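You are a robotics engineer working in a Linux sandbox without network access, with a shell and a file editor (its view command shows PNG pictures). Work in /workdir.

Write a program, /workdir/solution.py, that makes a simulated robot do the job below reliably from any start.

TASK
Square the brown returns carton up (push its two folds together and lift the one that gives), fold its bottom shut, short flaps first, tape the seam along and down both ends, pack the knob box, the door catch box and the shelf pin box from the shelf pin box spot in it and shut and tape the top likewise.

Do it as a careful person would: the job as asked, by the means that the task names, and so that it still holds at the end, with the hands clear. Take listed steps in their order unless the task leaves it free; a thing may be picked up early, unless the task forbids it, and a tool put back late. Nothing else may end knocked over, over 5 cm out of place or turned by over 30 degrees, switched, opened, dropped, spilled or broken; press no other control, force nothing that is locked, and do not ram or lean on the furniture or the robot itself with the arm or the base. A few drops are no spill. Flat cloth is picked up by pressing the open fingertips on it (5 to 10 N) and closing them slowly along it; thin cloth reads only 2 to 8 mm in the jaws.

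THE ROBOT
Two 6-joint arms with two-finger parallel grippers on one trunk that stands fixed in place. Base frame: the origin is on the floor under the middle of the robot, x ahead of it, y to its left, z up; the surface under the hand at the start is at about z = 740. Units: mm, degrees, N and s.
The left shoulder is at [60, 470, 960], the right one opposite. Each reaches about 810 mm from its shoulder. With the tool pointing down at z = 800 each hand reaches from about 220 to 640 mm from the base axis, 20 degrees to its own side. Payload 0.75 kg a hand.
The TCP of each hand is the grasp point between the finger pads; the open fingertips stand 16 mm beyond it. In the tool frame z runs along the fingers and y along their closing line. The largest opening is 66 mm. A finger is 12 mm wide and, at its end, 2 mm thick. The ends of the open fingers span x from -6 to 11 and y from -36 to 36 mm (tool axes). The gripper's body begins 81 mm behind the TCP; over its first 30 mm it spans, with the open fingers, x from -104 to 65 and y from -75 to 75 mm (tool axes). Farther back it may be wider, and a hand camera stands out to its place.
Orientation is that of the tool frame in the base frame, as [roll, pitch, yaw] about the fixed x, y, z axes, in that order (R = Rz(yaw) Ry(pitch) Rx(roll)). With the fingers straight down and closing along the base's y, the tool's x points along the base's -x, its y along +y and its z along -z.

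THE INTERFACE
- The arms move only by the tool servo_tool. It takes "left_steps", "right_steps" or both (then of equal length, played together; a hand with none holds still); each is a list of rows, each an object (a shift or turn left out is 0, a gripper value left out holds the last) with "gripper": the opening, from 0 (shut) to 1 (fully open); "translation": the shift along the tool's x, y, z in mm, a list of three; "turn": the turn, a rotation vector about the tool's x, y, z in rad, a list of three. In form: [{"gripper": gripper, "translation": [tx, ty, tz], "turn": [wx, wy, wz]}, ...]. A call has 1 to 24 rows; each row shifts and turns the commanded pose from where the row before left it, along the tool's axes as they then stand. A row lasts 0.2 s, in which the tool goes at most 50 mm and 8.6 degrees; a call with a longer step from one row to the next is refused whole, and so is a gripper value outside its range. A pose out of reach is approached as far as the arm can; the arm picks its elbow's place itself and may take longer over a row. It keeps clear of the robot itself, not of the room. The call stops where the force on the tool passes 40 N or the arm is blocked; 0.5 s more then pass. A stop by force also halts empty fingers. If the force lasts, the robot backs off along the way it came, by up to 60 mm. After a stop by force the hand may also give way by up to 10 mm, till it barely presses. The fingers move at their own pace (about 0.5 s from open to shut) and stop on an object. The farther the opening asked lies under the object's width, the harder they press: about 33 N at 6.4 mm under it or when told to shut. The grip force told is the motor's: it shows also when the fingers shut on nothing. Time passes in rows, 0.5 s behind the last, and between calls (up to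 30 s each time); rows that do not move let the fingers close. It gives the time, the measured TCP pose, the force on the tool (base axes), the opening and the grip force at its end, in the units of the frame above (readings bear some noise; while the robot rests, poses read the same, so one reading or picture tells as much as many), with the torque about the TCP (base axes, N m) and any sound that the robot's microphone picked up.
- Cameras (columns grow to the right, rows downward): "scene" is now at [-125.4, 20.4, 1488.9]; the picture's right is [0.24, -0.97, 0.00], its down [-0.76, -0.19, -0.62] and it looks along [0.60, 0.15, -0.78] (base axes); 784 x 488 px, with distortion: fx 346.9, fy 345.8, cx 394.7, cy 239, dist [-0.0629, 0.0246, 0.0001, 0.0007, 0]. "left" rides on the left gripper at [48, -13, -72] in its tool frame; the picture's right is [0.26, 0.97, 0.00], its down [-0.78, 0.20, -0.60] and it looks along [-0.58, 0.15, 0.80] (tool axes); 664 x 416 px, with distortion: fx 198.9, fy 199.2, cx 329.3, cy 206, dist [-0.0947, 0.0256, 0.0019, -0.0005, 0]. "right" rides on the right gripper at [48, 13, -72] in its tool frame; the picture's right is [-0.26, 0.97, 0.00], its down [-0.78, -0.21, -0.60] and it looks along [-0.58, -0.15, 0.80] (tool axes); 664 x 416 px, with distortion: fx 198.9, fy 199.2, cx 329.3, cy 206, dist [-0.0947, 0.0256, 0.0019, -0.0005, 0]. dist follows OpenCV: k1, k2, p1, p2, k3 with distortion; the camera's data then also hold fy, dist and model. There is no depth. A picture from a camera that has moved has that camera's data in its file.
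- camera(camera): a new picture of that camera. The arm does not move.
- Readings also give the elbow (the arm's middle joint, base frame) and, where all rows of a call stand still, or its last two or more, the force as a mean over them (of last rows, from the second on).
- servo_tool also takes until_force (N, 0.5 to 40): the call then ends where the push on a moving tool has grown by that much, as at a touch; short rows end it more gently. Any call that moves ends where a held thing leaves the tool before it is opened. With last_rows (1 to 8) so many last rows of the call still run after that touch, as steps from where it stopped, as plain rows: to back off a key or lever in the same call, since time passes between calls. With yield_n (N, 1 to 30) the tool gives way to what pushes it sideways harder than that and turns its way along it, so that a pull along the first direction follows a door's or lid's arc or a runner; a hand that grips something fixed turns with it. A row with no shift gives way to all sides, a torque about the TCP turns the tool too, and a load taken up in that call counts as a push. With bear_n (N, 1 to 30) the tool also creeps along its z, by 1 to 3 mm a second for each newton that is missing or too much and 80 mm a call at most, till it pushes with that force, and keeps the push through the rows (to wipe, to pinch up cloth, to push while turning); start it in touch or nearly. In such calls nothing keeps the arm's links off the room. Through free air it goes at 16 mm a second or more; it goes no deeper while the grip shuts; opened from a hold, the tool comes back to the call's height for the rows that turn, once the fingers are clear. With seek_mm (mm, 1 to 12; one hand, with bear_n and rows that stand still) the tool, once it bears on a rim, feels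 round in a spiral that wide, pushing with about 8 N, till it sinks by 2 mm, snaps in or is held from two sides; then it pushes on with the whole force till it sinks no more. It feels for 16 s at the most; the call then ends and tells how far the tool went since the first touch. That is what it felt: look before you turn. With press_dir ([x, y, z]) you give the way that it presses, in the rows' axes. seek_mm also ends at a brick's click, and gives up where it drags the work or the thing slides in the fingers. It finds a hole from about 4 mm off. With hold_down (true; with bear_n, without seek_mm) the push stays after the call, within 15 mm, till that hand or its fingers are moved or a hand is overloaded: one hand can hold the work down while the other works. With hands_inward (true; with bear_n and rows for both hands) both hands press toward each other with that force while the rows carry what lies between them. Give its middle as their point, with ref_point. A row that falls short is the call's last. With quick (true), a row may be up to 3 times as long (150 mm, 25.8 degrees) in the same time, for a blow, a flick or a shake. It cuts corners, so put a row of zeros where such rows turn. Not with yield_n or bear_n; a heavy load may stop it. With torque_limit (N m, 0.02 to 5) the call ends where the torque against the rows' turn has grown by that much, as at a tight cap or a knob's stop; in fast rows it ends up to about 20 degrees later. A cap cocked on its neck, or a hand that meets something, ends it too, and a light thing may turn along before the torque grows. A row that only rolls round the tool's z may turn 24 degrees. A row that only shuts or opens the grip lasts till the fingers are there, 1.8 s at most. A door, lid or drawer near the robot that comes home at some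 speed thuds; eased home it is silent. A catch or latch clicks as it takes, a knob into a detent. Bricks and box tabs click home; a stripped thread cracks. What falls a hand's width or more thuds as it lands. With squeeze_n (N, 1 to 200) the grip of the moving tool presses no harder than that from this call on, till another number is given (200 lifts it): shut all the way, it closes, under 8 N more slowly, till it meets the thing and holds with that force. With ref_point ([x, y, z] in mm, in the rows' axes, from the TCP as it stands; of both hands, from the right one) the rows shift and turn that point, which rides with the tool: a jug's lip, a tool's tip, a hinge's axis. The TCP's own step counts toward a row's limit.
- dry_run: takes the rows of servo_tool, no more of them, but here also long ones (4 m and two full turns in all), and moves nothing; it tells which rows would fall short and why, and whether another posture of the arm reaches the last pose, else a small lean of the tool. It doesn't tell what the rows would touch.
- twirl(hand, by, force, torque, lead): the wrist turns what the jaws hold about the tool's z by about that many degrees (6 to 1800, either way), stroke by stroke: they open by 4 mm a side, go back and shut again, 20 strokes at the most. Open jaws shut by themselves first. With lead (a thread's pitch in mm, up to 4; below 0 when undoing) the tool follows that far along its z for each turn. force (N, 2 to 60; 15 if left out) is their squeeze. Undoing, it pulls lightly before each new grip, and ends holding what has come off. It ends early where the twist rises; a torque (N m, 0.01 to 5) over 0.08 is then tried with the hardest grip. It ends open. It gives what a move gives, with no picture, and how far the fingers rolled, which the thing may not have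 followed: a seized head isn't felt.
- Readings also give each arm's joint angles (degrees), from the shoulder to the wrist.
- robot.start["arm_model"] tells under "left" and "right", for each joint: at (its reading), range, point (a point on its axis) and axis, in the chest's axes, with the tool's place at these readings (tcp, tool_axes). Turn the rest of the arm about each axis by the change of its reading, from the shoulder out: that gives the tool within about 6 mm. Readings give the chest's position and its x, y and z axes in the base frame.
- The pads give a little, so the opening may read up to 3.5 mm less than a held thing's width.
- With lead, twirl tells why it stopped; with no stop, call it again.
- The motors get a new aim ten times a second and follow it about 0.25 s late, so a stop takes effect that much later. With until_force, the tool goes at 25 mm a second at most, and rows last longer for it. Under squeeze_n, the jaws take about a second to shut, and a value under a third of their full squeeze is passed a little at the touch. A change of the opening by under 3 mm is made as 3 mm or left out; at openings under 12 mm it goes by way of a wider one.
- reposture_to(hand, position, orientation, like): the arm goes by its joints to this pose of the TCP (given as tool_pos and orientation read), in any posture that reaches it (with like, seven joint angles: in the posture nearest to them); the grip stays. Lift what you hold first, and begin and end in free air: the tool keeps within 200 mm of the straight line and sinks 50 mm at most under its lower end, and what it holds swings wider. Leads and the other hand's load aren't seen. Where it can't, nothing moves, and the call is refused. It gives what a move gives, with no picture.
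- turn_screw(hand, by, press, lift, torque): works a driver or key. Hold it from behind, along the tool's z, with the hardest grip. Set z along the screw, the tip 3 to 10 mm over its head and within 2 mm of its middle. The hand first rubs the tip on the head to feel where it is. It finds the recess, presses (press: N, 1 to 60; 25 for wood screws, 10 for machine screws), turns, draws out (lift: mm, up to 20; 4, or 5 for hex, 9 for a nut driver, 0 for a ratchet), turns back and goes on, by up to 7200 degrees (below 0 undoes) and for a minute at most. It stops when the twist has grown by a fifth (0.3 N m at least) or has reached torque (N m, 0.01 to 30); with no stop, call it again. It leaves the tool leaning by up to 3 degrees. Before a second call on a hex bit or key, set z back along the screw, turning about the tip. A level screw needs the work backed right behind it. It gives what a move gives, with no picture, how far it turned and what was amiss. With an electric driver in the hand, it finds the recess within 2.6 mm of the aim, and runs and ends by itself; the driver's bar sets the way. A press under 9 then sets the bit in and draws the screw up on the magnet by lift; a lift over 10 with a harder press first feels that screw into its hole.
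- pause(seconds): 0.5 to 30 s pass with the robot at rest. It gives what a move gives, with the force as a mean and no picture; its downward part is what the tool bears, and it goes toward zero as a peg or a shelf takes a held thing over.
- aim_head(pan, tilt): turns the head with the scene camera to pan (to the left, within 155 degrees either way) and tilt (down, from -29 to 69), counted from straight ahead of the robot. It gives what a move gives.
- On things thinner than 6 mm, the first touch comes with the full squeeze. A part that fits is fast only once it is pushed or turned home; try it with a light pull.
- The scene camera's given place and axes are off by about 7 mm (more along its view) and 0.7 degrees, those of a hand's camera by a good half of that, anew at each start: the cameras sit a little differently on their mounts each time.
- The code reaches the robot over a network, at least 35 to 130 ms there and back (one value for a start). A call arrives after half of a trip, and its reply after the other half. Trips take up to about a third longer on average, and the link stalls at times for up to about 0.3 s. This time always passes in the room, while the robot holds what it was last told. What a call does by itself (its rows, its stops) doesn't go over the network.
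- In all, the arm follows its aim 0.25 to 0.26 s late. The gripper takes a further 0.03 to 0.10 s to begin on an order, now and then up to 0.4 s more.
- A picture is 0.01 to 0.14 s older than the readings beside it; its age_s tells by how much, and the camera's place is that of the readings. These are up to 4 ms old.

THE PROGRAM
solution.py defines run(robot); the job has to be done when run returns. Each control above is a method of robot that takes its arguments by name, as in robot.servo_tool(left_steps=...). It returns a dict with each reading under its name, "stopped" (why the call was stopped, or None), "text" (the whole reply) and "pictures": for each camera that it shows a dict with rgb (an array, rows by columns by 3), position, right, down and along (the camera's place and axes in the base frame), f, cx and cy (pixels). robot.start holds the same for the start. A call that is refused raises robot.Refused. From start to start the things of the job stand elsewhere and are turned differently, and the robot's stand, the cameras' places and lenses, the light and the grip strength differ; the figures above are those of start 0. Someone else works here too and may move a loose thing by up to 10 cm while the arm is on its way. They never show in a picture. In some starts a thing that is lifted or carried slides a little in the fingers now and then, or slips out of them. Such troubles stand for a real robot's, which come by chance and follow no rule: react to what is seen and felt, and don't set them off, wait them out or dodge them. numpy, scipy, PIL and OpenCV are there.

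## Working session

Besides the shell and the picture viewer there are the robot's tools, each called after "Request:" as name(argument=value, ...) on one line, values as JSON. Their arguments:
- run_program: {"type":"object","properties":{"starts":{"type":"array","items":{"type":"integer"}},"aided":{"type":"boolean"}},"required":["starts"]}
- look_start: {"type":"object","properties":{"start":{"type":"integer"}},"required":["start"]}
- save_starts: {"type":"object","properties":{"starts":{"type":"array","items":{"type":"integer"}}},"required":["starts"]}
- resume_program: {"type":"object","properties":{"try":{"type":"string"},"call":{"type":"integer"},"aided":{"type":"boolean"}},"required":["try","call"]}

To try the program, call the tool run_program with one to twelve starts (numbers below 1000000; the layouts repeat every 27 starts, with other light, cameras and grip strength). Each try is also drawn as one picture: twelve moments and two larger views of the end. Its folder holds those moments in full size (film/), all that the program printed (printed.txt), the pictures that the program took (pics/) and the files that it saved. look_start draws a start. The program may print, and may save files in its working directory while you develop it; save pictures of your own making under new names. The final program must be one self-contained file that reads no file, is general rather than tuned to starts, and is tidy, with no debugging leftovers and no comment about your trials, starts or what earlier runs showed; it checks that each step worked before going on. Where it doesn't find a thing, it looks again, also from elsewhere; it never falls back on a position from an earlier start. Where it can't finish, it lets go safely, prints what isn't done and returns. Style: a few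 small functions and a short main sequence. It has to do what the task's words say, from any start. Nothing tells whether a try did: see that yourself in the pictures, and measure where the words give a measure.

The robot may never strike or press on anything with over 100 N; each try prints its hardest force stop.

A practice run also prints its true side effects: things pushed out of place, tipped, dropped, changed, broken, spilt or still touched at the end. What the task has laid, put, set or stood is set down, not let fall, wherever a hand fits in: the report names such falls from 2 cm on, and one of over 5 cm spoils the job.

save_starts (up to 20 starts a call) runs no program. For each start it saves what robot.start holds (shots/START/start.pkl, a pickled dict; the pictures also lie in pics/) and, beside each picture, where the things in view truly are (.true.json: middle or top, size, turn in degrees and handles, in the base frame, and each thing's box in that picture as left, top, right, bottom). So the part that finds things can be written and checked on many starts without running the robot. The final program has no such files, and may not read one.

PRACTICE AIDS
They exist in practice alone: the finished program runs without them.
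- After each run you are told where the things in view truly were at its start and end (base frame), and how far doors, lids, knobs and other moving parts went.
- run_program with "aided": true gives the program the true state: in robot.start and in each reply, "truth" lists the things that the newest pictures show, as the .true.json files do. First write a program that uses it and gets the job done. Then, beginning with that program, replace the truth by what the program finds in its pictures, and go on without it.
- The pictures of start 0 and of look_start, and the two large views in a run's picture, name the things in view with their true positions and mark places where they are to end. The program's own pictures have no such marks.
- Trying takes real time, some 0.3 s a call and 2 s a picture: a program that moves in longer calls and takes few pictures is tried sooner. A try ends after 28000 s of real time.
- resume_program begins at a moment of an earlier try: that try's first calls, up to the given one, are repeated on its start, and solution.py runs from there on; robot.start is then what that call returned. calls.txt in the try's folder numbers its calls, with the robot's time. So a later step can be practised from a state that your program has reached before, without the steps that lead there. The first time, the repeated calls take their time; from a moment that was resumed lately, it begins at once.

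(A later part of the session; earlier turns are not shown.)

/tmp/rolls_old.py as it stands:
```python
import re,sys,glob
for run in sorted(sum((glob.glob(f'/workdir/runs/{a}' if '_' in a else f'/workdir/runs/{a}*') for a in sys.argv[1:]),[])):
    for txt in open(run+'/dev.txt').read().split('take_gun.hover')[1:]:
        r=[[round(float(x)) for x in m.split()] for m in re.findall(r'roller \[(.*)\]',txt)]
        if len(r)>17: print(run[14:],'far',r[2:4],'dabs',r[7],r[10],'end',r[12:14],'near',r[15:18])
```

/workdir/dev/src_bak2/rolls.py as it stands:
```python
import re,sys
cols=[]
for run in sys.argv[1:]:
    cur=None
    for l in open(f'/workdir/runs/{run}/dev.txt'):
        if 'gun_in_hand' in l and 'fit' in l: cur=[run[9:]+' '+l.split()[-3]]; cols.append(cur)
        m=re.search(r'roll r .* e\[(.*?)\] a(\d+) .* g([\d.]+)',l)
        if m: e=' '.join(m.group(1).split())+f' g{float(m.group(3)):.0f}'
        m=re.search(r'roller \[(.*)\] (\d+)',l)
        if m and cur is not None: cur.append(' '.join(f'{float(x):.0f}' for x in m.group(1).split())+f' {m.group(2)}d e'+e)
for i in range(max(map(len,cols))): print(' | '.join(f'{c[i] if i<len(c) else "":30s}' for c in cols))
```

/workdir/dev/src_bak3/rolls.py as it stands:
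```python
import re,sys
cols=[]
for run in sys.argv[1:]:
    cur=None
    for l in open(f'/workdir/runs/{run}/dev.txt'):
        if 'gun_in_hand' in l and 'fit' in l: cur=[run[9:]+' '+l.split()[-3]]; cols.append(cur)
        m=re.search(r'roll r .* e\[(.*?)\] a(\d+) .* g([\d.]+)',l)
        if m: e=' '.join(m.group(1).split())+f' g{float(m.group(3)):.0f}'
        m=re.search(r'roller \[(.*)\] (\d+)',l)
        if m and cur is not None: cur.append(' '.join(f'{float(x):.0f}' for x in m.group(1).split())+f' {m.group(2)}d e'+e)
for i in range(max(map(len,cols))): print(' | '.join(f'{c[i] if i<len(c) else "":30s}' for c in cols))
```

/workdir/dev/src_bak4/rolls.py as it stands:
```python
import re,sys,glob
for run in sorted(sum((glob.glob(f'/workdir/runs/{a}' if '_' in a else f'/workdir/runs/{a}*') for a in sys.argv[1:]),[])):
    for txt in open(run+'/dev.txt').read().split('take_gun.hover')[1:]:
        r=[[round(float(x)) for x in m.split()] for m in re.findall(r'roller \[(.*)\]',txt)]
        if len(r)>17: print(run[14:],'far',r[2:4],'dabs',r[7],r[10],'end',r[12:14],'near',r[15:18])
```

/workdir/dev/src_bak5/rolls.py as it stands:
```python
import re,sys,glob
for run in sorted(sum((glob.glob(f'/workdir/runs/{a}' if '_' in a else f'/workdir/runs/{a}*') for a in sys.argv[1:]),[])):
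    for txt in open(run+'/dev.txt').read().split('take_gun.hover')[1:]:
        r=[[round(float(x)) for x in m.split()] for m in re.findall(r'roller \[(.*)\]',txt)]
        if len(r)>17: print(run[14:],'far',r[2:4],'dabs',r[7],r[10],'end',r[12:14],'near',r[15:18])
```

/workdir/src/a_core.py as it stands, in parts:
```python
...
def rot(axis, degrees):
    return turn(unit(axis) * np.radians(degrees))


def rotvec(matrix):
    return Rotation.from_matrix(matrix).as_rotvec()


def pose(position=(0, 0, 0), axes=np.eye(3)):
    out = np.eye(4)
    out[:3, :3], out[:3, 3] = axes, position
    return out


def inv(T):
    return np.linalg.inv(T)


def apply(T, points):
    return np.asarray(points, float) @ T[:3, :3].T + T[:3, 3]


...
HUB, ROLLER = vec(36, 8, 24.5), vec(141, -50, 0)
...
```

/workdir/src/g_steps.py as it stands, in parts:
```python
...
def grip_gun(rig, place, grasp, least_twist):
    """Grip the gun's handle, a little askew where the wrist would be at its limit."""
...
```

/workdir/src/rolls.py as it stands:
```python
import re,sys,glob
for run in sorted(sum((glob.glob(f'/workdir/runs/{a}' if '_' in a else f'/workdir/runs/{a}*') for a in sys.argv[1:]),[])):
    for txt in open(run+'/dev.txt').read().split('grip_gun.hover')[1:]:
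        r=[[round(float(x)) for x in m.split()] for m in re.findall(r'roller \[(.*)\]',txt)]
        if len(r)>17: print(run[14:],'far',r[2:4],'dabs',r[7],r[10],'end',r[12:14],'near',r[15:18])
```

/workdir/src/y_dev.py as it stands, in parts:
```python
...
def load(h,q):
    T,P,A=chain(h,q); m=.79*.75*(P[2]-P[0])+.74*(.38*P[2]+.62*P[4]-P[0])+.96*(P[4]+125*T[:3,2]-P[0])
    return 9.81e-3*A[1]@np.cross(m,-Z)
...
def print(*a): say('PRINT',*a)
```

```bash
cd /workdir/src; python3 rolls.py 063 | cut -c1-250; echo; sed "s/grip_gun.hover/take_gun.hover/" rolls.py > /tmp/rolls_old.py; python3 /tmp/rolls_old.py 061
```

```text
063_start28 far [[-139, 4, -52], [-138, 2, -18]] dabs [-116, -2, 12] [-105, -1, 12] end [[94, -1, 12], [106, -2, 12]] near [[135, 4, 1], [138, 2, -10], [132, -5, -43]]
063_start28 far [[-138, 10, -54], [-139, 6, -38]] dabs [-109, -4, 12] [-97, -1, 12] end [[106, -7, 12], [117, -6, 11]] near [[146, -1, 1], [148, 1, -11], [134, 2, -33]]
063_start29 far [[-139, 2, -48], [-138, 2, -7]] dabs [-120, 1, 12] [-108, 0, 12] end [[95, 0, 12], [106, 2, 12]] near [[133, 5, 9], [137, 3, -1], [133, 0, -33]]
063_start29 far [[-139, 2, -46], [-139, 1, -25]] dabs [-112, 0, 12] [-100, 0, 12] end [[106, 1, 12], [127, 4, 5]] near [[143, 6, 10], [145, 5, -2], [134, 6, -25]]
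063_start30 far [[-140, 7, -47], [-140, 5, -8]] dabs [-116, 6, 12] [-105, 2, 12] end [[96, -1, 12], [112, 4, 12]] near [[138, 5, 9], [136, 7, -3], [135, 0, -33]]
063_start30 far [[-138, 12, -47], [-138, 11, -17]] dabs [-116, -1, 12] [-106, -1, 12] end [[99, 2, 12], [109, 2, 11]] near [[135, 9, 5], [140, 4, -5], [135, -2, -34]]
063_start34 far [[-138, 3, -48], [-138, 0, -7]] dabs [-112, 4, 12] [-102, 2, 12] end [[97, 4, 12], [109, 7, 12]] near [[134, 6, 7], [136, 8, -5], [133, 3, -27]]
063_start34 far [[-138, 2, -50], [-138, 1, -27]] dabs [-108, 0, 12] [-96, -1, 12] end [[108, 0, 12], [132, 8, 0]] near [[145, 4, 7], [147, 7, -5], [135, 6, -18]]
063_start35 far [[-139, 13, -76], [-139, 13, -45]] dabs [-118, -3, 12] [-104, -4, 12] end [[57, -6, 12], [74, -5, 12]] near [[133, 0, 2], [138, 1, -9], [134, -2, -52]]
063_start35 far [[-138, -2, -48], [-139, -3, -19]] dabs [-114, -23, 12] [-103, -19, 12] end [[52, -14, 13], [70, -12, 13]] near [[136, -3, 3], [142, -1, -13], [132, -8, -47]]
063_start35 far [[-139, -2, -49], [-140, -3, -23]] dabs [-120, -22, 13] [-106, -20, 13] end [[42, -17, 12], [62, -16, 12]] near [[133, -14, -1], [142, 1, -8], [134, -3, -46]]
063_start35 far [[-139, -2, -50], [-139, -2, -23]] dabs [-117, -4, 12] [-105, -5, 12] end [[77, -4, 12], [88, -3, 12]] near [[134, -2, 3], [138, 2, -9], [133, -2, -49]]
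063_start35 far [[-139, 4, -61], [-138, 2, -43]] dabs [-110, -37, 12] [-99, -39, 11] end [[60, -33, 13], [89, -37, 12]] near [[147, -43, 8], [145, -1, -7], [134, 1, -45]]
063_start35 far [[-138, 4, -59], [-139, 0, -42]] dabs [-112, -28, 12] [-99, -30, 12] end [[56, -34, 12], [72, -34, 12]] near [[138, -36, 0], [143, 0, -7], [134, 10, -49]]
063_start35 far [[-138, 2, -59], [-140, 0, -43]] dabs [-113, -5, 12] [-102, 0, 12] end [[70, 14, 12], [84, 17, 12]] near [[138, 24, 3], [145, 3, -8], [133, 1, -47]]
063_start35 far [[-138, 7, -55], [-139, 3, -42]] dabs [-110, -42, 11] [-101, -43, 10] end [[-9, -49, 11], [-1, -42, 14]] near [[109, -39, 12], [141, -6, -9], [134, -11, -55]]
063_start35 far [[-139, -3, -59], [-139, -5, -44]] dabs [-113, -45, 11] [-99, -47, 11] end [[-9, -48, 11], [2, -40, 14]] near [[108, -36, 12], [149, -40, -12], [135, -50, -52]]
063_start36 far [[-139, 4, -47], [-139, 2, -7]] dabs [-116, 7, 12] [-104, 8, 12] end [[101, 5, 12], [112, 5, 12]] near [[139, 7, 6], [140, 2, -8], [132, 1, -31]]
063_start36 far [[-139, -1, -52], [-140, -3, -36]] dabs [-107, -2, 12] [-94, -3, 12] end [[110, 9, 12], [130, 20, -4]] near [[150, 21, 6], [150, 14, -7], [132, 15, -14]]
063_start36 far [[-138, 0, -49], [-138, -1, -23]] dabs [-109, -2, 12] [-100, -2, 12] end [[107, -1, 12], [129, 7, 3]] near [[146, 5, 7], [149, -2, -6], [134, -4, -22]]
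063_start37 far [[-139, 4, -50], [-139, 4, -18]] dabs [-113, -2, 12] [-104, 2, 12] end [[97, 1, 12], [110, 0, 12]] near [[137, 4, 7], [138, 2, -6], [134, -2, -36]]
063_start37 far [[-139, 1, -52], [-139, 1, -33]] dabs [-111, -1, 12] [-100, -1, 12] end [[105, 3, 12], [117, 6, 12]] near [[144, 10, 5], [143, 7, -7], [133, 7, -29]]
063_start51 far [[-140, 1, -51], [-140, 1, -15]] dabs [-116, -7, 12] [-104, -3, 12] end [[99, 1, 12], [112, -1, 13]] near [[132, 6, 9], [136, 5, -4], [133, 6, -27]]
063_start51 far [[-138, 0, -48], [-139, -1, -23]] dabs [-113, -6, 12] [-103, -8, 12] end [[102, -2, 12], [115, 0, 12]] near [[136, 4, 10], [139, 10, -3], [134, 7, -25]]

061_start27 far [[-140, 5, -53], [-140, 4, -17]] dabs [-120, -2, 12] [-107, -1, 12] end [[95, -3, 12], [107, -1, 12]] near [[138, -1, 3], [138, -2, -8], [133, -5, -37]]
061_start27 far [[-139, 0, -52], [-139, -3, -28]] dabs [-115, -6, 12] [-101, -3, 12] end [[102, -1, 12], [114, 2, 12]] near [[142, 4, 4], [143, 4, -7], [133, 3, -32]]
061_start31 far [[-141, 1, -63], [-141, 0, -35]] dabs [-115, -1, 12] [-104, -4, 12] end [[93, -4, 12], [104, -4, 12]] near [[136, 0, 3], [139, -4, -6], [131, -6, -37]]
061_start31 far [[-139, 4, -58], [-139, 2, -34]] dabs [-111, 3, 12] [-99, 6, 12] end [[107, 4, 12], [116, 5, 12]] near [[143, 6, 5], [148, 3, -6], [133, 4, -33]]
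061_start32 far [[-138, 1, -50], [-138, -2, -18]] dabs [-113, 0, 12] [-100, 0, 12] end [[102, -1, 12], [116, 1, 12]] near [[142, 3, 6], [143, 3, -5], [131, -5, -27]]
061_start32 far [[-139, 1, -49], [-138, 0, -14]] dabs [-115, 0, 12] [-103, 2, 12] end [[102, -1, 12], [117, 0, 12]] near [[140, 3, 8], [142, 2, -5], [134, 2, -34]]
061_start33 far [[-139, 6, -47], [-139, 5, -8]] dabs [-117, 6, 12] [-104, 4, 12] end [[102, 0, 12], [114, 4, 12]] near [[138, 4, 10], [139, -1, 2], [133, -4, -25]]
061_start33 far [[-139, 2, -47], [-138, 1, -28]] dabs [-109, 1, 12] [-99, 3, 12] end [[112, 4, 12], [134, 10, -1]] near [[148, 7, 8], [148, 8, -4], [134, 3, -18]]
061_start49 far [[-138, 2, -49], [-139, -3, -10]] dabs [-117, -1, 12] [-104, -1, 12] end [[98, -2, 12], [110, -1, 12]] near [[136, 4, 6], [139, 1, -4], [132, -2, -28]]
061_start49 far [[-138, 2, -50], [-138, 4, -25]] dabs [-112, 2, 12] [-100, 3, 12] end [[107, 1, 12], [125, 5, 9]] near [[143, 1, 10], [147, -2, -5], [134, -2, -23]]
061_start51 far [[-140, -5, -53], [-139, -9, -9]] dabs [-139, 8, -13] [-110, 2, 12] end [[89, 0, 12], [104, 2, 12]] near [[128, 5, 8], [133, -2, -3], [133, 0, -35]]
```

```bash
cd /workdir; ls dev | head -100 | tr '\n' ' '; cat > src/gf.py <<'EOF'
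import re,sys,glob,pickle,numpy as np
for run in sorted(sum((glob.glob(f'/workdir/runs/{a}' if '_' in a else f'/workdir/runs/{a}*') for a in sys.argv[1:]),[])):
    try: log={n:(name,k,r) for n,name,k,r in pickle.load(open(run+'/log.pkl','rb'))}
    except Exception as e: continue
    for txt in re.split(r'take_gun.hover|grip_gun.hover',open(run+'/dev.txt').read())[1:]:
        ns=[int(n) for n in re.findall(r'#(\d+) t\d+ \S*roll r',txt)]
        if len(ns)<18: continue
        rs=[log[n][2] for n in ns]
        print(run[14:].ljust(12),'F%.0f'%rs[0]['right_gripper_force'],' '.join('%2.0f%s'%(10*(r['right_grip_width']-21.8),'S' if 'snap' in str(r.get('heard')) else 'r' if 'rip' in str(r.get('heard')) else ' ') for r in rs))
EOF
python3 src/gf.py 055 056 057 058 059 061 063
```

```text
an1.py an10.py an2.py an3.py an4.py an5.py an6.py an7.py an8.py an9.py cam.py core.py dry.py e1.py e10.py e11.py e12.py e13.py e14.py e15.py e16.py e17.py e18.py e19.py e2.py e20.py e21.py e22.py e23.py e24.py e3.py e4.py e5.py e6.py e7.py e8.py e9.py kin.py last.sh lib0.py mk.sh mont.py off.py rig.py rv.py s25.py src_bak1 src_bak2 src_bak3 src_bak4 src_bak5 tq.py 055_start1   F31 -1  -1  -1   3r  3   0  -1  -1r -1  -1  -1  -1r -1r -1r -1  -1  17r 17r 17  17S 17 
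055_start1   F31 -1  -1  -1r 11r 12   2  -1  -1r -1  -1  -1r -1r -1r -1  -1  -1  15r 13S 13  13S 13 
055_start15  F33 -2  -2  -2r  1r  1   1  -2   1r -2  -2  -2r -2r -2r -2r -2  -2  14r 12r 12  12S 12 
055_start15  F33 -2  -2  -2r  5r  5   5  -2  -2r -2  -2  -2  -2r -2r -2  -2  -2  14  14  14  14S 14 
055_start15  F34 -2  -2  -2r  5r  5   5  -2  -2r -2  -2  -2  -2r -2r -2  -2  -2  10r 10S 12  12S 12 
055_start2   F32 -2  -2  -2r  2r  5  -2  -2  -2r -2  -2  -2r -2r -2r -2  -2  -2  27r 23r 23  12S 12 
055_start2   F34 -2  -2  -2r  5r  5  -2  -2  -2r -2  -2  -2  -2r -2r -2  -2  -2  20r 16S 20   9S  9 
055_start3   F33  0   0   0r  3r  5   0   0   0r  0   0   0   0r  0r  0   0   0  18r 18r 18   8S  6 
055_start3   F33  0   0   0r 10r 10   0   0   0r  0   0   0   0r  0r  0   0   0  17r 15S 17  10S  8 
055_start4   F33  0   0   0   6r  6   0   0   0r  0   0   0   0r  0r  0   0   0  17r 17r 17  10S 10 
055_start6   F26 -1  -1  -1r  6r  6   6  -1  -1r -1  -1  -1  -1r -1r -1r -1  -1  23r 20r 23  23S 23 
055_start6   F26 -1  -1  -1r 13r 13  10  -1  -1r -1  -1  -1r -1  -1r -1  -1  -1  16r 16r 16  16S 16 
055_start6   F26 -1  -1  -1r 10r 10  10  -1  -1r -1  -1  -1  -1r -1r -1r -1  -1  20r 20r 20  20S 20 
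056_start10  F27 -2  -2   0r  9r  9  -2  -2   0r -2  -2   0  -2r -2r -2  -2  -2  -2  23r 20  23  17S 17 
056_start10  F27 -2  -2   3S 20S 20  -2  -2  -2r -2  -2   0r -2r -2r -2  -2  -2  -2  20r 17  17  17S 17 
056_start11  F24  1   1   1  14r 14   3   1   1r -2  -2   1   1r  1r  1r  1   1  -2  30r 28  28  25S 25 
056_start11  F24  1   1   1r 20S 20   3   1   1r  1  -2   1r  1r  1r  1  -2  -2  -2  25r 25  25  25S 25 
056_start12  F26 -1  -1   0  11r 11   6  -1   0r -1  -1   0  -1r -1r -1r -1  -1  -1  28r 26r 26  26S 26 
056_start12  F26 -1  -1   3S 13S 13   6  -1   0r -1  -1   0  -1r -1r -1  -1  -1  -1  23r 21S 21  21S 21 
056_start13  F33 -1  -1  -1r  6r  6  -1  -1  -1r -1  -1  -1  -1r -1r -1  -1  -1  -1  16r 16r 16  13S 10 
056_start13  F33 -1  -1   2r 16r 13  -1  -1  -1r -1  -1  -1r -1r -1r -1  -1  -1  -1  13r 13S 13  13S 10 
056_start8   F33 -2  -2  -2r  3r  3   3  -2  -2r -2  -2  -2  -2r -2r -2  -2  -2  -2  12r 12r 12  12S 12 
056_start8   F33 -2  -2  -2r  9r  9   6  -2  -2r -2  -2  -2  -2  -2r -2  -2  -2  -2  12r 12  12  12S 12 
056_start9   F25 -1  -1  -1r 14r 14   2  -1  -1r -1  -1  -1  -1r -1r -1r -1  -1  -1  25r 25r 25  25S 25 
056_start9   F25 -1  -1  -1r 14r 14   2  -1  -1r -1  -1  -1  -1r -1r -1r -1  -1  -1  29r 25S 25  25S 25 
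057_start14  F33 -2  -2  -2r  2r  2   2  -2  -2r -2  -2  -2  -2r -2r -2  -2  -2  -2  16r 16r 16  16S 16 
057_start14  F33 -2  -2   2r 12r 12   2  -2  -2r -2  -2  -2r -2  -2r -2  -2  -2  -2   5r  9S  9   9S  9 
057_start17  F32  0   0   0r  5r  5   4   0   0r  0   0   0   0r  0r  0   0   0   0  18r 16r 16  16S 16 
057_start17  F33  0   0   0r 13r 13   5   0   0r  0   0   0r  0r  0r  0   0   0   0  10r  8r  8   8S  8 
057_start18  F24  1   1   1r 16r 16   4   1   1r -2  -2   1   1r  1r  1r  1  -2  -2  25r 25r 25  25S 25 
057_start18  F24  1   1   4S 22S 25   4   1   1S  1  -2   1r  1r  1r  1   1   1   1  22r 22S 22  22S 22 
057_start18  F24  1   1   7S 22S 22   4   1   1r  1  -2   1r  1r  1r  1   1   1   1  25r 22S 22  22S 22 
057_start19  F33 -2  -2  -2r  2r  2  -2  -2  -2r -2  -2  -2  -2r -2r -2r -2  -2  -2  18r 16  18  16S 14 
057_start19  F33 -2  -2  -2S 14S 14  -2  -2  -2r -2  -2  -2r -2r -2r -2  -2  -2  -2  10r 10S 10  10S  0 
057_start20  F33 -2  -2  -2r  3r  3   3  -2  -2r -2  -2  -2  -2r -2r -2  -2  -2  -2  11r 13r 13  13S 13 
057_start20  F33 -2  -2  -2r  8r  8   3  -2  -2r -2  -2  -2r -2r -2r -2  -2  -2  -2  13r 13S 13  13S 13 
059_start16  F23  0   0   0r 16r 20  13   0   0r  0   0   0   0r  0r  0   0   0   0  30r 26r 26  26S 26 
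059_start16  F23  0   0   0r 20r 20  13   0   0r  0   0   0r  0   0r  0   0   0   0  26r 23S 23  23S 23 
059_start21  F32 -1  -1  -1r  3r  3   2  -1  -1r -1  -1  -1  -1r -1r -1  -1  -1  -1  10r 12r 12  12S 12 
059_start21  F32 -1  -1  -1r 10r 12   2  -1  -1r -1  -1  -1r -1r -1r -1  -1  -1  -1   7r  9S 10  10S 10 
059_start23  F29 -2  -2   1r  7r 10   1  -2  -2r -2  -2  -2  -2r -2r -2r -2  -2  -2  19r 19  19  19S 19 
059_start23  F29 -2  -2   1r 22r 22   4  -2  -2r -2  -2  -2r -2r -2r  1  -2  -2  -2  16r 16S 16  16S 16 
059_start25  F29  0   0   0r  8r  8   8   0   0r  0   0   0r  0r  0r  0   0   0   0  14r 14r 14  14S 14 
059_start25  F29  0   0   0r 14r 14   8   0   0r  0   0   0r  0r  0r  0   0   0   0  14r 14S 14  14S 14 
061_start27  F31  0   0   0r  4r  4   0   0   0r  0   0   0   0r  0r  0r  0   0   0  20r 19r 19  17S 16 
061_start27  F31  0   0   0r 12r 12   0   0   0r  0   0   0   0r  0r  0   0   0   0  16r 16S 16  16S 16 
061_start31  F28  0   0   4  16r 16   0   0   0r  0   0   0   0r  0r  0r  0   0   0  24r 20r 20  20S 20 
061_start31  F27  0   0   4S 20S 20   0   0   0r  0   0   0r  0   0r  0   0   0   0  20r 20S 20  20S 16 
061_start32  F33 -2  -2  -2r  9r  9  -2  -2  -2r -2  -2  -2  -2r -2r -2  -2  -2  -2  14r 14r 14   9S  9 
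061_start32  F34 -2  -2  -2r  6r  6  -2  -2  -2r -2  -2  -2  -2r -2r -2  -2  -2  -2  20r 20S 20  12S  9 
061_start33  F33 -1  -1  -1r  3r  3  -1  -1  -1r -1  -1  -1  -1r -1r -1  -1  -1  -1  14r 14r 16  14S 14 
061_start33  F33 -1  -1   0r 17r 17  -1  -1  -1r -1  -1  -1r -1r -1r -1  -1  -1  -1  10r  9S  9   9S  9 
061_start49  F33 -2  -2  -2r  3r  3   3  -2  -2r -2  -2  -2  -2r -2r -2r -2  -2  -2  17r 17r 17  17S 17 
061_start49  F33 -2  -2   0r 12r 12   3  -2  -2r -2  -2  -2r -2r -2r -2  -2  -2  -2  12r  9S 12  12S 12 
061_start51  F33 -1  -1  -1r  2r  2   2  -1  -1r -1  -1  -1r -1r -1r -1r -1  -1  -1  21r 21r 21  21S 21 
063_start28  F24  0   0   0r 11r 11  11   0   0r  0   0   0   0r  0r  0r  0   0   0  31r 26  28  28S 28 
063_start28  F24  0   0   4S 24S 24  15   0   0r  0   0   0r  0r  0r  0   0   0   0  20r 17S 17  17S  4 
063_start29  F28 -1  -1  -1r  2r  2   2  -1  -1r -1  -1  -1  -1r -1r -1r -1  -1  -1  27r 23r 23  23S 23 
063_start29  F28 -1  -1  -1r 16r 16   2  -1  -1r -1  -1  -1r -1r -1r -1  -1  -1  -1  16r 16S 16  16S 16 
063_start30  F30 -2  -2  -2r  2r  2  -2  -2  -2r -2  -2  -2  -2r -2r -2r -2  -2  -2  22r 22r 22  22S 22 
063_start30  F30 -2  -2  -2r 10r 10   2  -2  -2r -2  -2  -2  -2r -2r -2r -2  -2  -2  22r 22S 22  22S 22 
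063_start34  F33 -1  -1  -1r  0r  0   0  -1  -1r -1  -1  -1  -1r -1r -1r -1  -1  -1  17r 14r 16  16S 16 
063_start34  F33 -1  -1   0r 14r 14   7  -1  -1r -1  -1  -1r -1r -1r -1  -1  -1  -1   7r  7S  9   9S  7 
063_start35  F21  1   0  19r 28  30  17   0   0S  0   0   0   4r 28r 28r  0   0   0  35S 35  35  35S 35 
063_start35  F21  0   0   0r 11r 11  11   0   0   0   0   0   9  35S 35r  0   0   3  35S 33  33  33S 33 
063_start35  F21  0   0   1r 14r 14  14   0   0   0   0   0  12  43S 44   0   0   0  32r 28  28  28S 28 
063_start35  F21  0   0   3r 12r 12  12   0   0r  0   0   0   0r 14r 12r  0   0r  0  35r 32  32  32S 32 
063_start35  F21  0   0   9S 33S 33  16   0   0   0   0   0   0  24   0   0   0  30r 28  28  28S 28 
063_start35  F21  0   0  12S 28S 28  19   0   0   0   0   0   9  35S 36   0   0   0  33r 32  32  32S 32 
063_start35  F21  0   0  12S 32S 32  17   0   0S  0   0   0r  0  20r 20   0   0   0  33S 32S 32  32S 32 
063_start35  F22  0   0   6S 30S 32  16   0   0   0   0   0   1S 97  12   8   0  36S 36  36  36S 36 
063_start35  F21  0   0  11S 30S 32  16   0   0   0   0   0   3  94  14   9   1  32  30  30  30  30 
063_start36  F33 -2  -2  -2r  2r  2  -2  -2  -2r -2  -2  -2  -2r -2r -2  -2  -2  -2  18r 16r 18  12S 10 
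063_start36  F33 -2  -2   2r 22S 12  -2  -2  -2r -2  -2  -2r -2r -2r -2  -2  -2  -2   2   6   6   6S  6 
063_start36  F33 -2  -2  -2r 12r 12  -2  -2  -2r -2  -2  -2r -2r -2r -2  -2  -2  -2  10r 10S 10  10S 10 
063_start37  F33  0   0   0r  6r  6   0   0   0r  0   0   0   0r  0r  0r  0   0   0  17r 17r 17  10S 10 
063_start37  F33  0   0   0r 17r 10   0   0   0r  0   0   0r  0r  0r  0   0   0   0  17r 13S 13  10S 10 
063_start51  F33 -1  -1  -1r  5r  5   5  -1  -1r -1  -1  -1  -1r -1r -1  -1  -1  -1  14r 14r 14  14S 14 
063_start51  F33 -1  -1  -1r  8r  8r  8  -1  -1r -1  -1  -1  -1r -1r -1  -1  -1  -1  14r 14S 14  14S 14 
```

```bash
cd /workdir/src; cat tape.py; ./py tape.py 063_start35 063_start36 063_start28 2>&1 | tail -3
```

```text
from lib import *
rows=[]
def unroll(p,P,a,z):
    v=np.arange(-75,76,1.); pts=np.stack(np.broadcast_arrays(a[None,:],v[:,None],z[None,:]),-1)
    return lookup(p['rgb'],project(p,apply(P,pts)))
for run in sorted(sum((glob.glob(f'/workdir/runs/{a}*') for a in sys.argv[1:]),[])):
    if not os.path.exists(run+'/pics.pkl'): continue
    A=load(os.path.basename(run),'_tape')
    for i,p in enumerate(A):
        if 'is_taped' in p['why'] and p['camera']=='right':
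            P=[q for q in A[:i] if 'fits' in q][-1]['fits'][-1][4][0]; s=A[i-1]; rim=BOTTOM_UP if p['step']=='tape1' else TOP_UP
            Q=p['fits'][-1][4][0] if 'fits' in p else P
            d=np.arange(-10,80.); a=np.arange(-135,136.)
            ims=[unroll(p,Q,0*d-124,rim-d[::-1]),unroll(s,P,a,0*a+rim+2),unroll(s,P,0*d+124,rim-d)]
            ims=[np.clip(im*(110/im.mean()),0,255).astype(np.uint8) for im in ims]
            for k in (0,17,33,50): ims[0][:12,79-k]=ims[2][:12,10+k]=(0,255,0)
            for k in (15,255): ims[1][:12,k]=(0,255,0)
            im=np.hstack([cv2.copyMakeBorder(x,0,3,0,3,0) for x in ims]); cv2.putText(im,run[14:]+' '+p['step'],(120,30),0,.45,(0,0,0),1); rows.append(im)
sheet(rows,3)
```

View /workdir/pics/m.png

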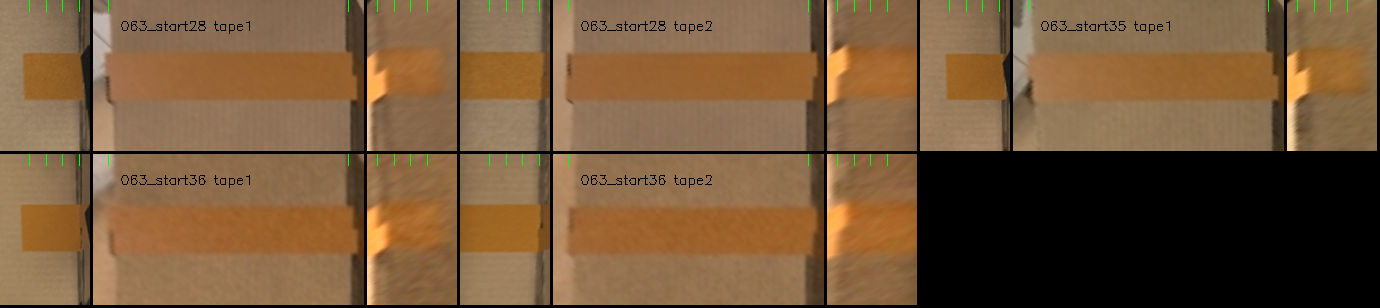

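```bash
cd /workdir/src; cat lib.py; sed -n 430,470p ../runs/063_start35/dev.txt | cut -c1-150
```

```text
import glob,pickle,sys,os,time
for f in sorted(glob.glob('/workdir/src/[a-h]_*.py')): exec(compile(open(f).read(),f,'exec'))
np.set_printoptions(precision=2,suppress=True,linewidth=200)
def load(run,pat=''):
    d=glob.glob(f'/workdir/runs/{run}' if '_' in run else f'/workdir/runs/{run}*')[0]
    P=[p for p in pickle.load(open(d+'/pics.pkl','rb')) if pat in p['file']]
    for p in P:
        p['rgb']=cv2.imread(d+'/'+p['file'])[:,:,::-1].copy(); p['run']=os.path.basename(d)
    return P
def sheet(ims,cols,name='m'):
    ims=list(ims); H=max(i.shape[0] for i in ims); W=max(i.shape[1] for i in ims)
    ims=[cv2.copyMakeBorder(i,0,H-i.shape[0],0,W-i.shape[1],0) for i in ims]
    while len(ims)%cols: ims.append(0*ims[0])
    cv2.imwrite(f'/workdir/pics/{name}.png',np.vstack([np.hstack(ims[r:r+cols]) for r in range(0,len(ims),cols)])[:,:,::-1])
def _e(o,t,r): return vec(*o),pose(t,turn(np.radians(r)))
E25={'left':_e((.64,.08,-.1,-.17,-1.19,3.15),(2.7,-2.8,-5.2),(-.3,-.03,-.09)),'right':_e((-1.16,-.12,0,1.54,1.51,-.4),(.6,2.2,-2.3),(-.46,-.17,-.13)),'scene':_e([0]*6,(.8,-.6,7.7),(-.73,.39,-.36))}
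def fix25(P):
    for p in P: p['pose']=true_pose(p,*E25[p['camera']])
    return P
def draw(p,segs,k=3,pad=25,col=(0,255,0),more=()):
    im=cv2.resize(p['rgb'],None,fx=k,fy=k,interpolation=cv2.INTER_CUBIC); al=[]
    for S,c in ((segs,col),)+tuple(more):
        for a,b in S:
            uv=(project(p,np.linspace(a,b,8))+.5)*k-.5; al.append(uv); cv2.polylines(im,[(uv*8).astype(np.int32)],False,c,1,cv2.LINE_AA,3)
    al=np.vstack(al); x0,y0=np.maximum(al.min(0)-pad*k,0).astype(int); x1,y1=(al.max(0)+pad*k).astype(int)
    return im[y0:y1,x0:x1]
def wire(T,size):
    C=np.array([(x,y,z) for x in(-.5,.5) for y in(-.5,.5) for z in(0,1)]); W=apply(T,C*size)
    return [(W[i],W[j]) for i in range(8) for j in range(i) if abs(C[i]-C[j]).sum()==1]
def load6(run):
    P=load(run); mounts={}
    for p in P:
        p['told']=p['pose']=told_pose(p); h=p['camera']
        if h in HANDS:
            p['mount']=mounts.setdefault(h,inv(read_pose(p['reply'],h))@p['pose']); p['joints']=nearest_posture(h,p['told']@inv(p['mount']),p['joints'][h])
    return P
import json
def shot(s):
    p=dict(pickle.load(open(f'/workdir/shots/{s}/start.pkl','rb'))['pictures']['scene'],camera='scene',file=str(s)); p['told']=p['pose']=told_pose(p)
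    f=glob.glob(f'/workdir/shots/{s}/pics/*scene*.true.json'); t=json.load(open(f[0])) if f else []
    p['truth']={x['name'].replace('brown returns ','').replace('carton ',''):x for x in (t if isinstance(t,list) else t['things'])}; return p
yw=lambda T:np.degrees(np.arctan2(T[1,0],T[0,0]))
def true_state(T):
    """('sleeve',pose,angle) or (rim,pose,[skew,near,right,far,left])"""
    l=T.get('left wall'); f=T.get('carton')
    if not l: return None
    ax=np.array(l['axis'])
    if abs(ax[2])<.05: return 'sleeve',placed(*(2*np.array(l['centre'])-l['pivot'])[:2],np.degrees(np.arctan2(ax[1],ax[0]))-90)@pose((-120,0,0)),[l['now']]
    if abs(ax[2])<.995 or not f: return None
    z=f['centre'][2]
    if min(abs(z-876),abs(z-792))>4: return None
    P=placed(*f['centre'][:2],f['yaw']%180); n=P[:3,1]; P=placed(*(np.array(l['centre'])-122*P[:3,0])[:2],f['yaw']%180)
    names=[f'{k} bottom flap' for k in('front','right','back','left')] if z>830 else [f'{k} top flap' for k in('back','right','front','left')]
    return BOTTOM_UP if z>830 else TOP_UP,P,[l['now']-90]+[T[k]['now'] if k in T else np.nan for k in names]
def segs(shape,P,b=()): return [(u,v) for c in shape(*[np.array([x]) for x in b]) for w in [apply(P,c[0])] for u,v in zip(w,np.roll(w,-1,0))]
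#277 t653 tape_seam.take_gun r p[456 -530 898] e[0 -1 -1] a1 F[-1 0 -14] g21.8 q[-7 3 146 -6 -29 88] L4.9
   T 278 car[334,-131,876]-50/90 red[460,-484,877]82/59 rb=92
   fit confirm_carton.confirm [408 -78 740] 129.9 [ 0 90 90 90 90] d1/1 s359 q1.06
   fit confirm_carton.confirm [408 -78 740] 129.9 [ 0 90 90 90 90] d1/1 s359 q1.06
#279 t661 st.tape_seam r p[596 -319 1105] e[-1 -1 1] a1 F[-9 0 -4] g21.8 q[5 12 106 -62 -44 81] L7.3
   fit tape_seam.gun_in_hand [ 594 -307 1053] 130.1 [] d6/1 s1066 q1.98
   fit tape_seam.gun_in_hand [ 594 -307 1053] 126.3 [] d1/2 s1064 q1.98
   fit tape_seam.gun_in_hand [ 592 -307 1053] 129.4 [] d2/2 s1032 q1.91
   fit tape_seam.gun_in_hand [ 591 -307 1053] 127.6 [] d2/1 s970 q1.77
#281 t663 tape_seam.roll r p[603 -315 1075] e[-1 1 1] a1 F[-10 0 -3] g21.8 q[5 16 106 -62 -47 83] L7.6
   T 282 red[596,-299,1026]132/89
      roller [-168.6   -3.8   20.4] 50
#283 t666 tape_seam.roll r p[623 -338 955] e[2 -2 0] a1 F[-11 0 0] g21.8 q[2 33 105 -54 -59 87] L8.4
   T 284 red[606,-310,914]131/90
      roller [-165.4   -4.4  -44.9] 31
#285 t667 tape_seam.roll r p[609 -317 947] e[-2 7 -8] a1 F[15 -6 -11] g21.8 q[4 32 108 -52 -60 86] L8.3
    !! 285  {'heard': 'rip'}
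   T 286 red[590,-289,907]132/89
      roller [-138.2   -2.2  -47.6] 29
#287 t669 tape_seam.roll r p[614 -318 966] e[-2 12 -9] a2 F[2 -3 -12] g22.9 q[4 30 106 -55 -58 98] L8.3
    !! 287  {'heard': 'rip'}
   T 288 red[593,-289,929]133/89
      roller [-139.1   -3.1  -18.8] 27
#289 t670 tape_seam.roll r p[624 -340 982] e[2 -3 -8] a1 F[-1 0 -12] g22.9 q[2 29 105 -57 -56 97] L8.3
   T 290 red[606,-312,941]131/89
      roller [-167.1   -2.1  -18.7] 31
#291 t674 tape_seam.roll r p[589 -295 1098] e[1 2 -7] a1 F[0 0 -11] g22.9 q[9 11 107 -61 -41 80] L7.2
   T 292 red[587,-286,1047]132/89 rb=92
      roller [-168.6   -5.2   19.7] 61
   fit tape_seam.gun_in_hand [ 583 -284 1057] 145.6 [] d9/8 s594 q1.11
   fit tape_seam.gun_in_hand [ 583 -285 1057] 144.1 [] d0/1 s623 q1.14
   fit tape_seam.gun_in_hand [ 582 -285 1057] 144.8 [] d2/1 s592 q1.10
   fit tape_seam.gun_in_hand [ 579 -285 1057] 142.8 [] d2/1 s570 q1.04
#294 t680 tape_seam.roll r p[472 -161 1140] e[0 2 -7] a1 F[10 6 -6] g21.8 q[36 -1 119 -16 -33 -2] L6.0
   T 295 red[496,-176,1094]-20/96
      roller [-115.3  -22.2   17.2] 101
#296 t681 tape_seam.roll r p[470 -161 1135] e[-3 2 7] a2 F[0 0 16] g21.8 q[36 0 121 -16 -38 -4] L6.1
   T 297 red[494,-176,1089]-18/96
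      roller [-113.9  -22.8   12.2] 101
#298 t682 tape_seam.roll r p[471 -160 1136] e[-1 4 -6] a1 F[2 0 -11] g21.8 q[36 -1 120 -16 -34 -2] L6.1
   T 299 red[494,-175,1091]-25/95
```

```bash
cd /workdir/src; cat > /tmp/gi.py <<'EOF'
from lib import *
for run in sorted(sum((glob.glob(f'/workdir/runs/{a}*') for a in sys.argv[1:]),[])):
    if not os.path.exists(run+'/pics.pkl'): continue
    P=[p for p in pickle.load(open(run+'/pics.pkl','rb')) if 'gun_in_hand' in p['why']]
    out=[]
    for p in P:
        f=p['fits']; slip=inv(f[0][0])@f[-1][4][0]; ry=np.degrees(rotvec(slip[:3,:3]))[1]
        S=pose(slip[:3,3]*(1,0,1),rot(Y,ry)); r=apply(S,ROLLER)-ROLLER
        out.append('q%.2f x%3.0f lat%4.0f ry%3.0f'%(f[-1][4][3],r[0],r[2],ry))
    for i in range(0,len(out),3): print(run[14:].ljust(12),' | '.join(out[i:i+3]))
EOF
./py /tmp/gi.py 057 059 061 063
```

```text
057_start14  q2.02 x  3 lat  -6 ry -0 | q2.18 x -1 lat  -7 ry  0 | q1.85 x  4 lat  -7 ry  2
057_start14  q2.02 x  3 lat  -1 ry  0 | q2.01 x  1 lat  -4 ry  2 | q2.38 x 16 lat  -5 ry  2
057_start17  q1.87 x  0 lat   8 ry -1 | q2.00 x  1 lat  15 ry -2 | q2.12 x -1 lat   3 ry  1
057_start17  q2.00 x  2 lat  17 ry -3 | q2.55 x  0 lat  19 ry -4 | q2.54 x  2 lat  23 ry -5
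057_start18  q2.50 x -0 lat  -1 ry  2 | q2.51 x -1 lat   2 ry  1 | q2.58 x  0 lat   2 ry  1
057_start18  q2.55 x -0 lat  -4 ry  3 | q2.53 x -0 lat  -4 ry  2 | q2.68 x  1 lat  -3 ry  2
057_start18  q2.63 x  0 lat  -1 ry  1 | q2.57 x -0 lat  -0 ry  1 | q2.48 x  1 lat  -1 ry  2
057_start19  q2.57 x  3 lat   2 ry -0 | q2.77 x  2 lat   0 ry  1 | q2.31 x  7 lat   3 ry  0
057_start19  q2.61 x  2 lat  -2 ry  2 | q2.51 x  2 lat  -1 ry  1 | q2.62 x  2 lat  -4 ry  2
057_start20  q2.08 x  2 lat   8 ry -1 | q2.37 x -0 lat   9 ry -1 | q1.96 x  1 lat   2 ry  3
057_start20  q2.11 x  3 lat  11 ry -0 | q2.27 x -1 lat   6 ry  0 | q2.36 x -1 lat   6 ry  1
059_start16  q2.30 x -1 lat  -5 ry  2 | q1.81 x -2 lat  -0 ry  1 | q2.48 x  1 lat  -5 ry  2
059_start16  q2.36 x  1 lat  -5 ry  1 | q1.99 x -1 lat  -1 ry  1 | q2.41 x  1 lat  -5 ry  1
059_start21  q2.34 x  5 lat   6 ry -1 | q1.83 x  4 lat   8 ry  0 | q2.39 x  3 lat   2 ry  1
059_start21  q2.33 x  1 lat  -9 ry  4 | q2.31 x  0 lat  -9 ry  3 | q2.30 x  0 lat  -7 ry  3
059_start23  q2.22 x -0 lat  -5 ry  2 | q2.09 x -1 lat  -3 ry  1 | q2.33 x  2 lat  -4 ry  2
059_start23  q2.32 x  1 lat  -2 ry  2 | q1.97 x  2 lat  -3 ry  2 | q2.26 x  2 lat  -5 ry  3
059_start25  q2.50 x  5 lat   2 ry -0 | q2.37 x  2 lat   3 ry -0 | q2.01 x  5 lat   7 ry  0
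059_start25  q2.40 x  2 lat   7 ry -1 | q2.30 x  0 lat   6 ry -1 | q2.59 x  1 lat   7 ry -0
061_start27  q2.39 x  4 lat   2 ry  1 | q2.42 x  4 lat   7 ry -0 | q2.36 x  5 lat   8 ry -1
061_start27  q2.26 x  3 lat   2 ry  1 | q2.51 x  3 lat   1 ry  2 | q2.47 x  3 lat   3 ry  1
061_start31  q2.08 x -1 lat   0 ry  1 | q2.53 x  3 lat  -4 ry  3 | q2.45 x  7 lat  -4 ry  3
061_start31  q2.22 x  3 lat  -1 ry  2 | q2.30 x  2 lat  -3 ry  2 | q2.53 x  3 lat   3 ry  1
061_start32  q2.29 x -3 lat  -3 ry  1 | q2.30 x -3 lat  -3 ry  2 | q2.38 x -3 lat  -3 ry  2
061_start32  q2.35 x  3 lat   0 ry  1 | q2.28 x  3 lat   0 ry  1 | q2.54 x  2 lat   2 ry  1
061_start33  q2.29 x  2 lat  -3 ry  1 | q2.46 x  1 lat  -5 ry  1 | q2.11 x  1 lat  -1 ry -0
061_start33  q2.37 x  2 lat  -2 ry  1 | q2.65 x  1 lat  -5 ry  1 | q2.23 x  2 lat  -3 ry  1
061_start49  q2.36 x  3 lat   2 ry  0 | q2.27 x  0 lat   1 ry  0 | q2.34 x  1 lat   3 ry -0
061_start49  q2.29 x  2 lat   1 ry  1 | q2.37 x  1 lat  -1 ry  2 | q2.37 x  2 lat   2 ry  1
061_start51  q2.35 x  2 lat   9 ry  0 | q2.64 x  5 lat  -0 ry  3 | q2.28 x  6 lat   5 ry  2
063_start28  q2.49 x  2 lat   3 ry  0 | q1.87 x  0 lat   7 ry  1 | q2.43 x  2 lat   8 ry -1
063_start28  q2.24 x  2 lat   2 ry  1 | q2.03 x  1 lat  10 ry -1 | q2.29 x  5 lat   5 ry -0
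063_start29  q2.24 x  1 lat  -2 ry  1 | q2.37 x -0 lat  -2 ry  0 | q2.19 x  2 lat  -2 ry  0
063_start29  q2.26 x -1 lat  -2 ry  1 | q2.33 x -2 lat  -5 ry  2 | q2.38 x -0 lat  -5 ry  2
063_start30  q2.37 x -1 lat -23 ry  3 | q2.36 x -1 lat -21 ry  3 | q2.50 x -1 lat -23 ry  3
063_start30  q1.97 x  0 lat  -7 ry  5 | q2.29 x  0 lat   2 ry -0 | q2.41 x  5 lat   7 ry -2
063_start34  q2.35 x  1 lat   6 ry -1 | q2.32 x -1 lat   3 ry  1 | q2.44 x  1 lat   4 ry  0
063_start34  q2.45 x  1 lat   5 ry -0 | q2.54 x  0 lat   4 ry  0 | q2.41 x  2 lat   3 ry  1
063_start35  q1.88 x -2 lat  -8 ry  6 | q1.96 x  4 lat   3 ry  2 | q2.47 x  8 lat  -2 ry  2
063_start35  q1.77 x  3 lat   3 ry  1 | q1.04 x -6 lat  22 ry -6 | q2.08 x  2 lat  26 ry -5
063_start35  q1.79 x  2 lat   4 ry  1 | q1.19 x -9 lat  23 ry -7 | q2.41 x  2 lat   9 ry -1
063_start35  q2.04 x  3 lat   4 ry  1 | q1.96 x -1 lat   4 ry  2 | q2.38 x  3 lat  -0 ry  1
063_start35  q2.15 x -1 lat  -3 ry  2 | q1.42 x  4 lat  40 ry-12 | q2.29 x  6 lat  -3 ry  2
063_start35  q2.07 x  5 lat -29 ry 10 | q1.26 x  1 lat  -3 ry -1 | q2.82 x  6 lat -38 ry 13
063_start35  q2.52 x  0 lat -19 ry  7 | q1.19 x -2 lat -13 ry 11 | q2.48 x  5 lat   7 ry -1
063_start35  q1.98 x  0 lat  -1 ry  2 | q1.12 x -6 lat  40 ry-13 | q2.11 x 20 lat   7 ry  1
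063_start35  q2.03 x  2 lat   6 ry  1 | q1.07 x -6 lat  41 ry-13 | q1.88 x 20 lat  48 ry-11
063_start36  q2.76 x  2 lat   3 ry -0 | q2.54 x -0 lat  -0 ry  1 | q2.28 x  0 lat   5 ry -1
063_start36  q2.41 x  1 lat   2 ry  0 | q2.74 x  1 lat   2 ry  0 | q2.70 x  2 lat  10 ry -2
063_start36  q2.51 x  2 lat   2 ry -0 | q2.91 x  3 lat   4 ry -0 | q2.46 x  3 lat  10 ry -2
063_start37  q2.19 x  3 lat   4 ry -0 | q2.23 x  3 lat   5 ry -1 | q2.04 x  2 lat   7 ry -1
063_start37  q2.15 x  1 lat   3 ry -0 | q2.29 x  2 lat   2 ry  0 | q1.82 x  2 lat   4 ry  1
063_start51  q2.62 x -1 lat   7 ry  1 | q1.90 x -2 lat  12 ry  0 | q2.38 x -1 lat  12 ry -1
063_start51  q2.22 x  2 lat   6 ry -0 | q1.97 x  1 lat   9 ry  0 | q2.31 x  3 lat   5 ry  0
```

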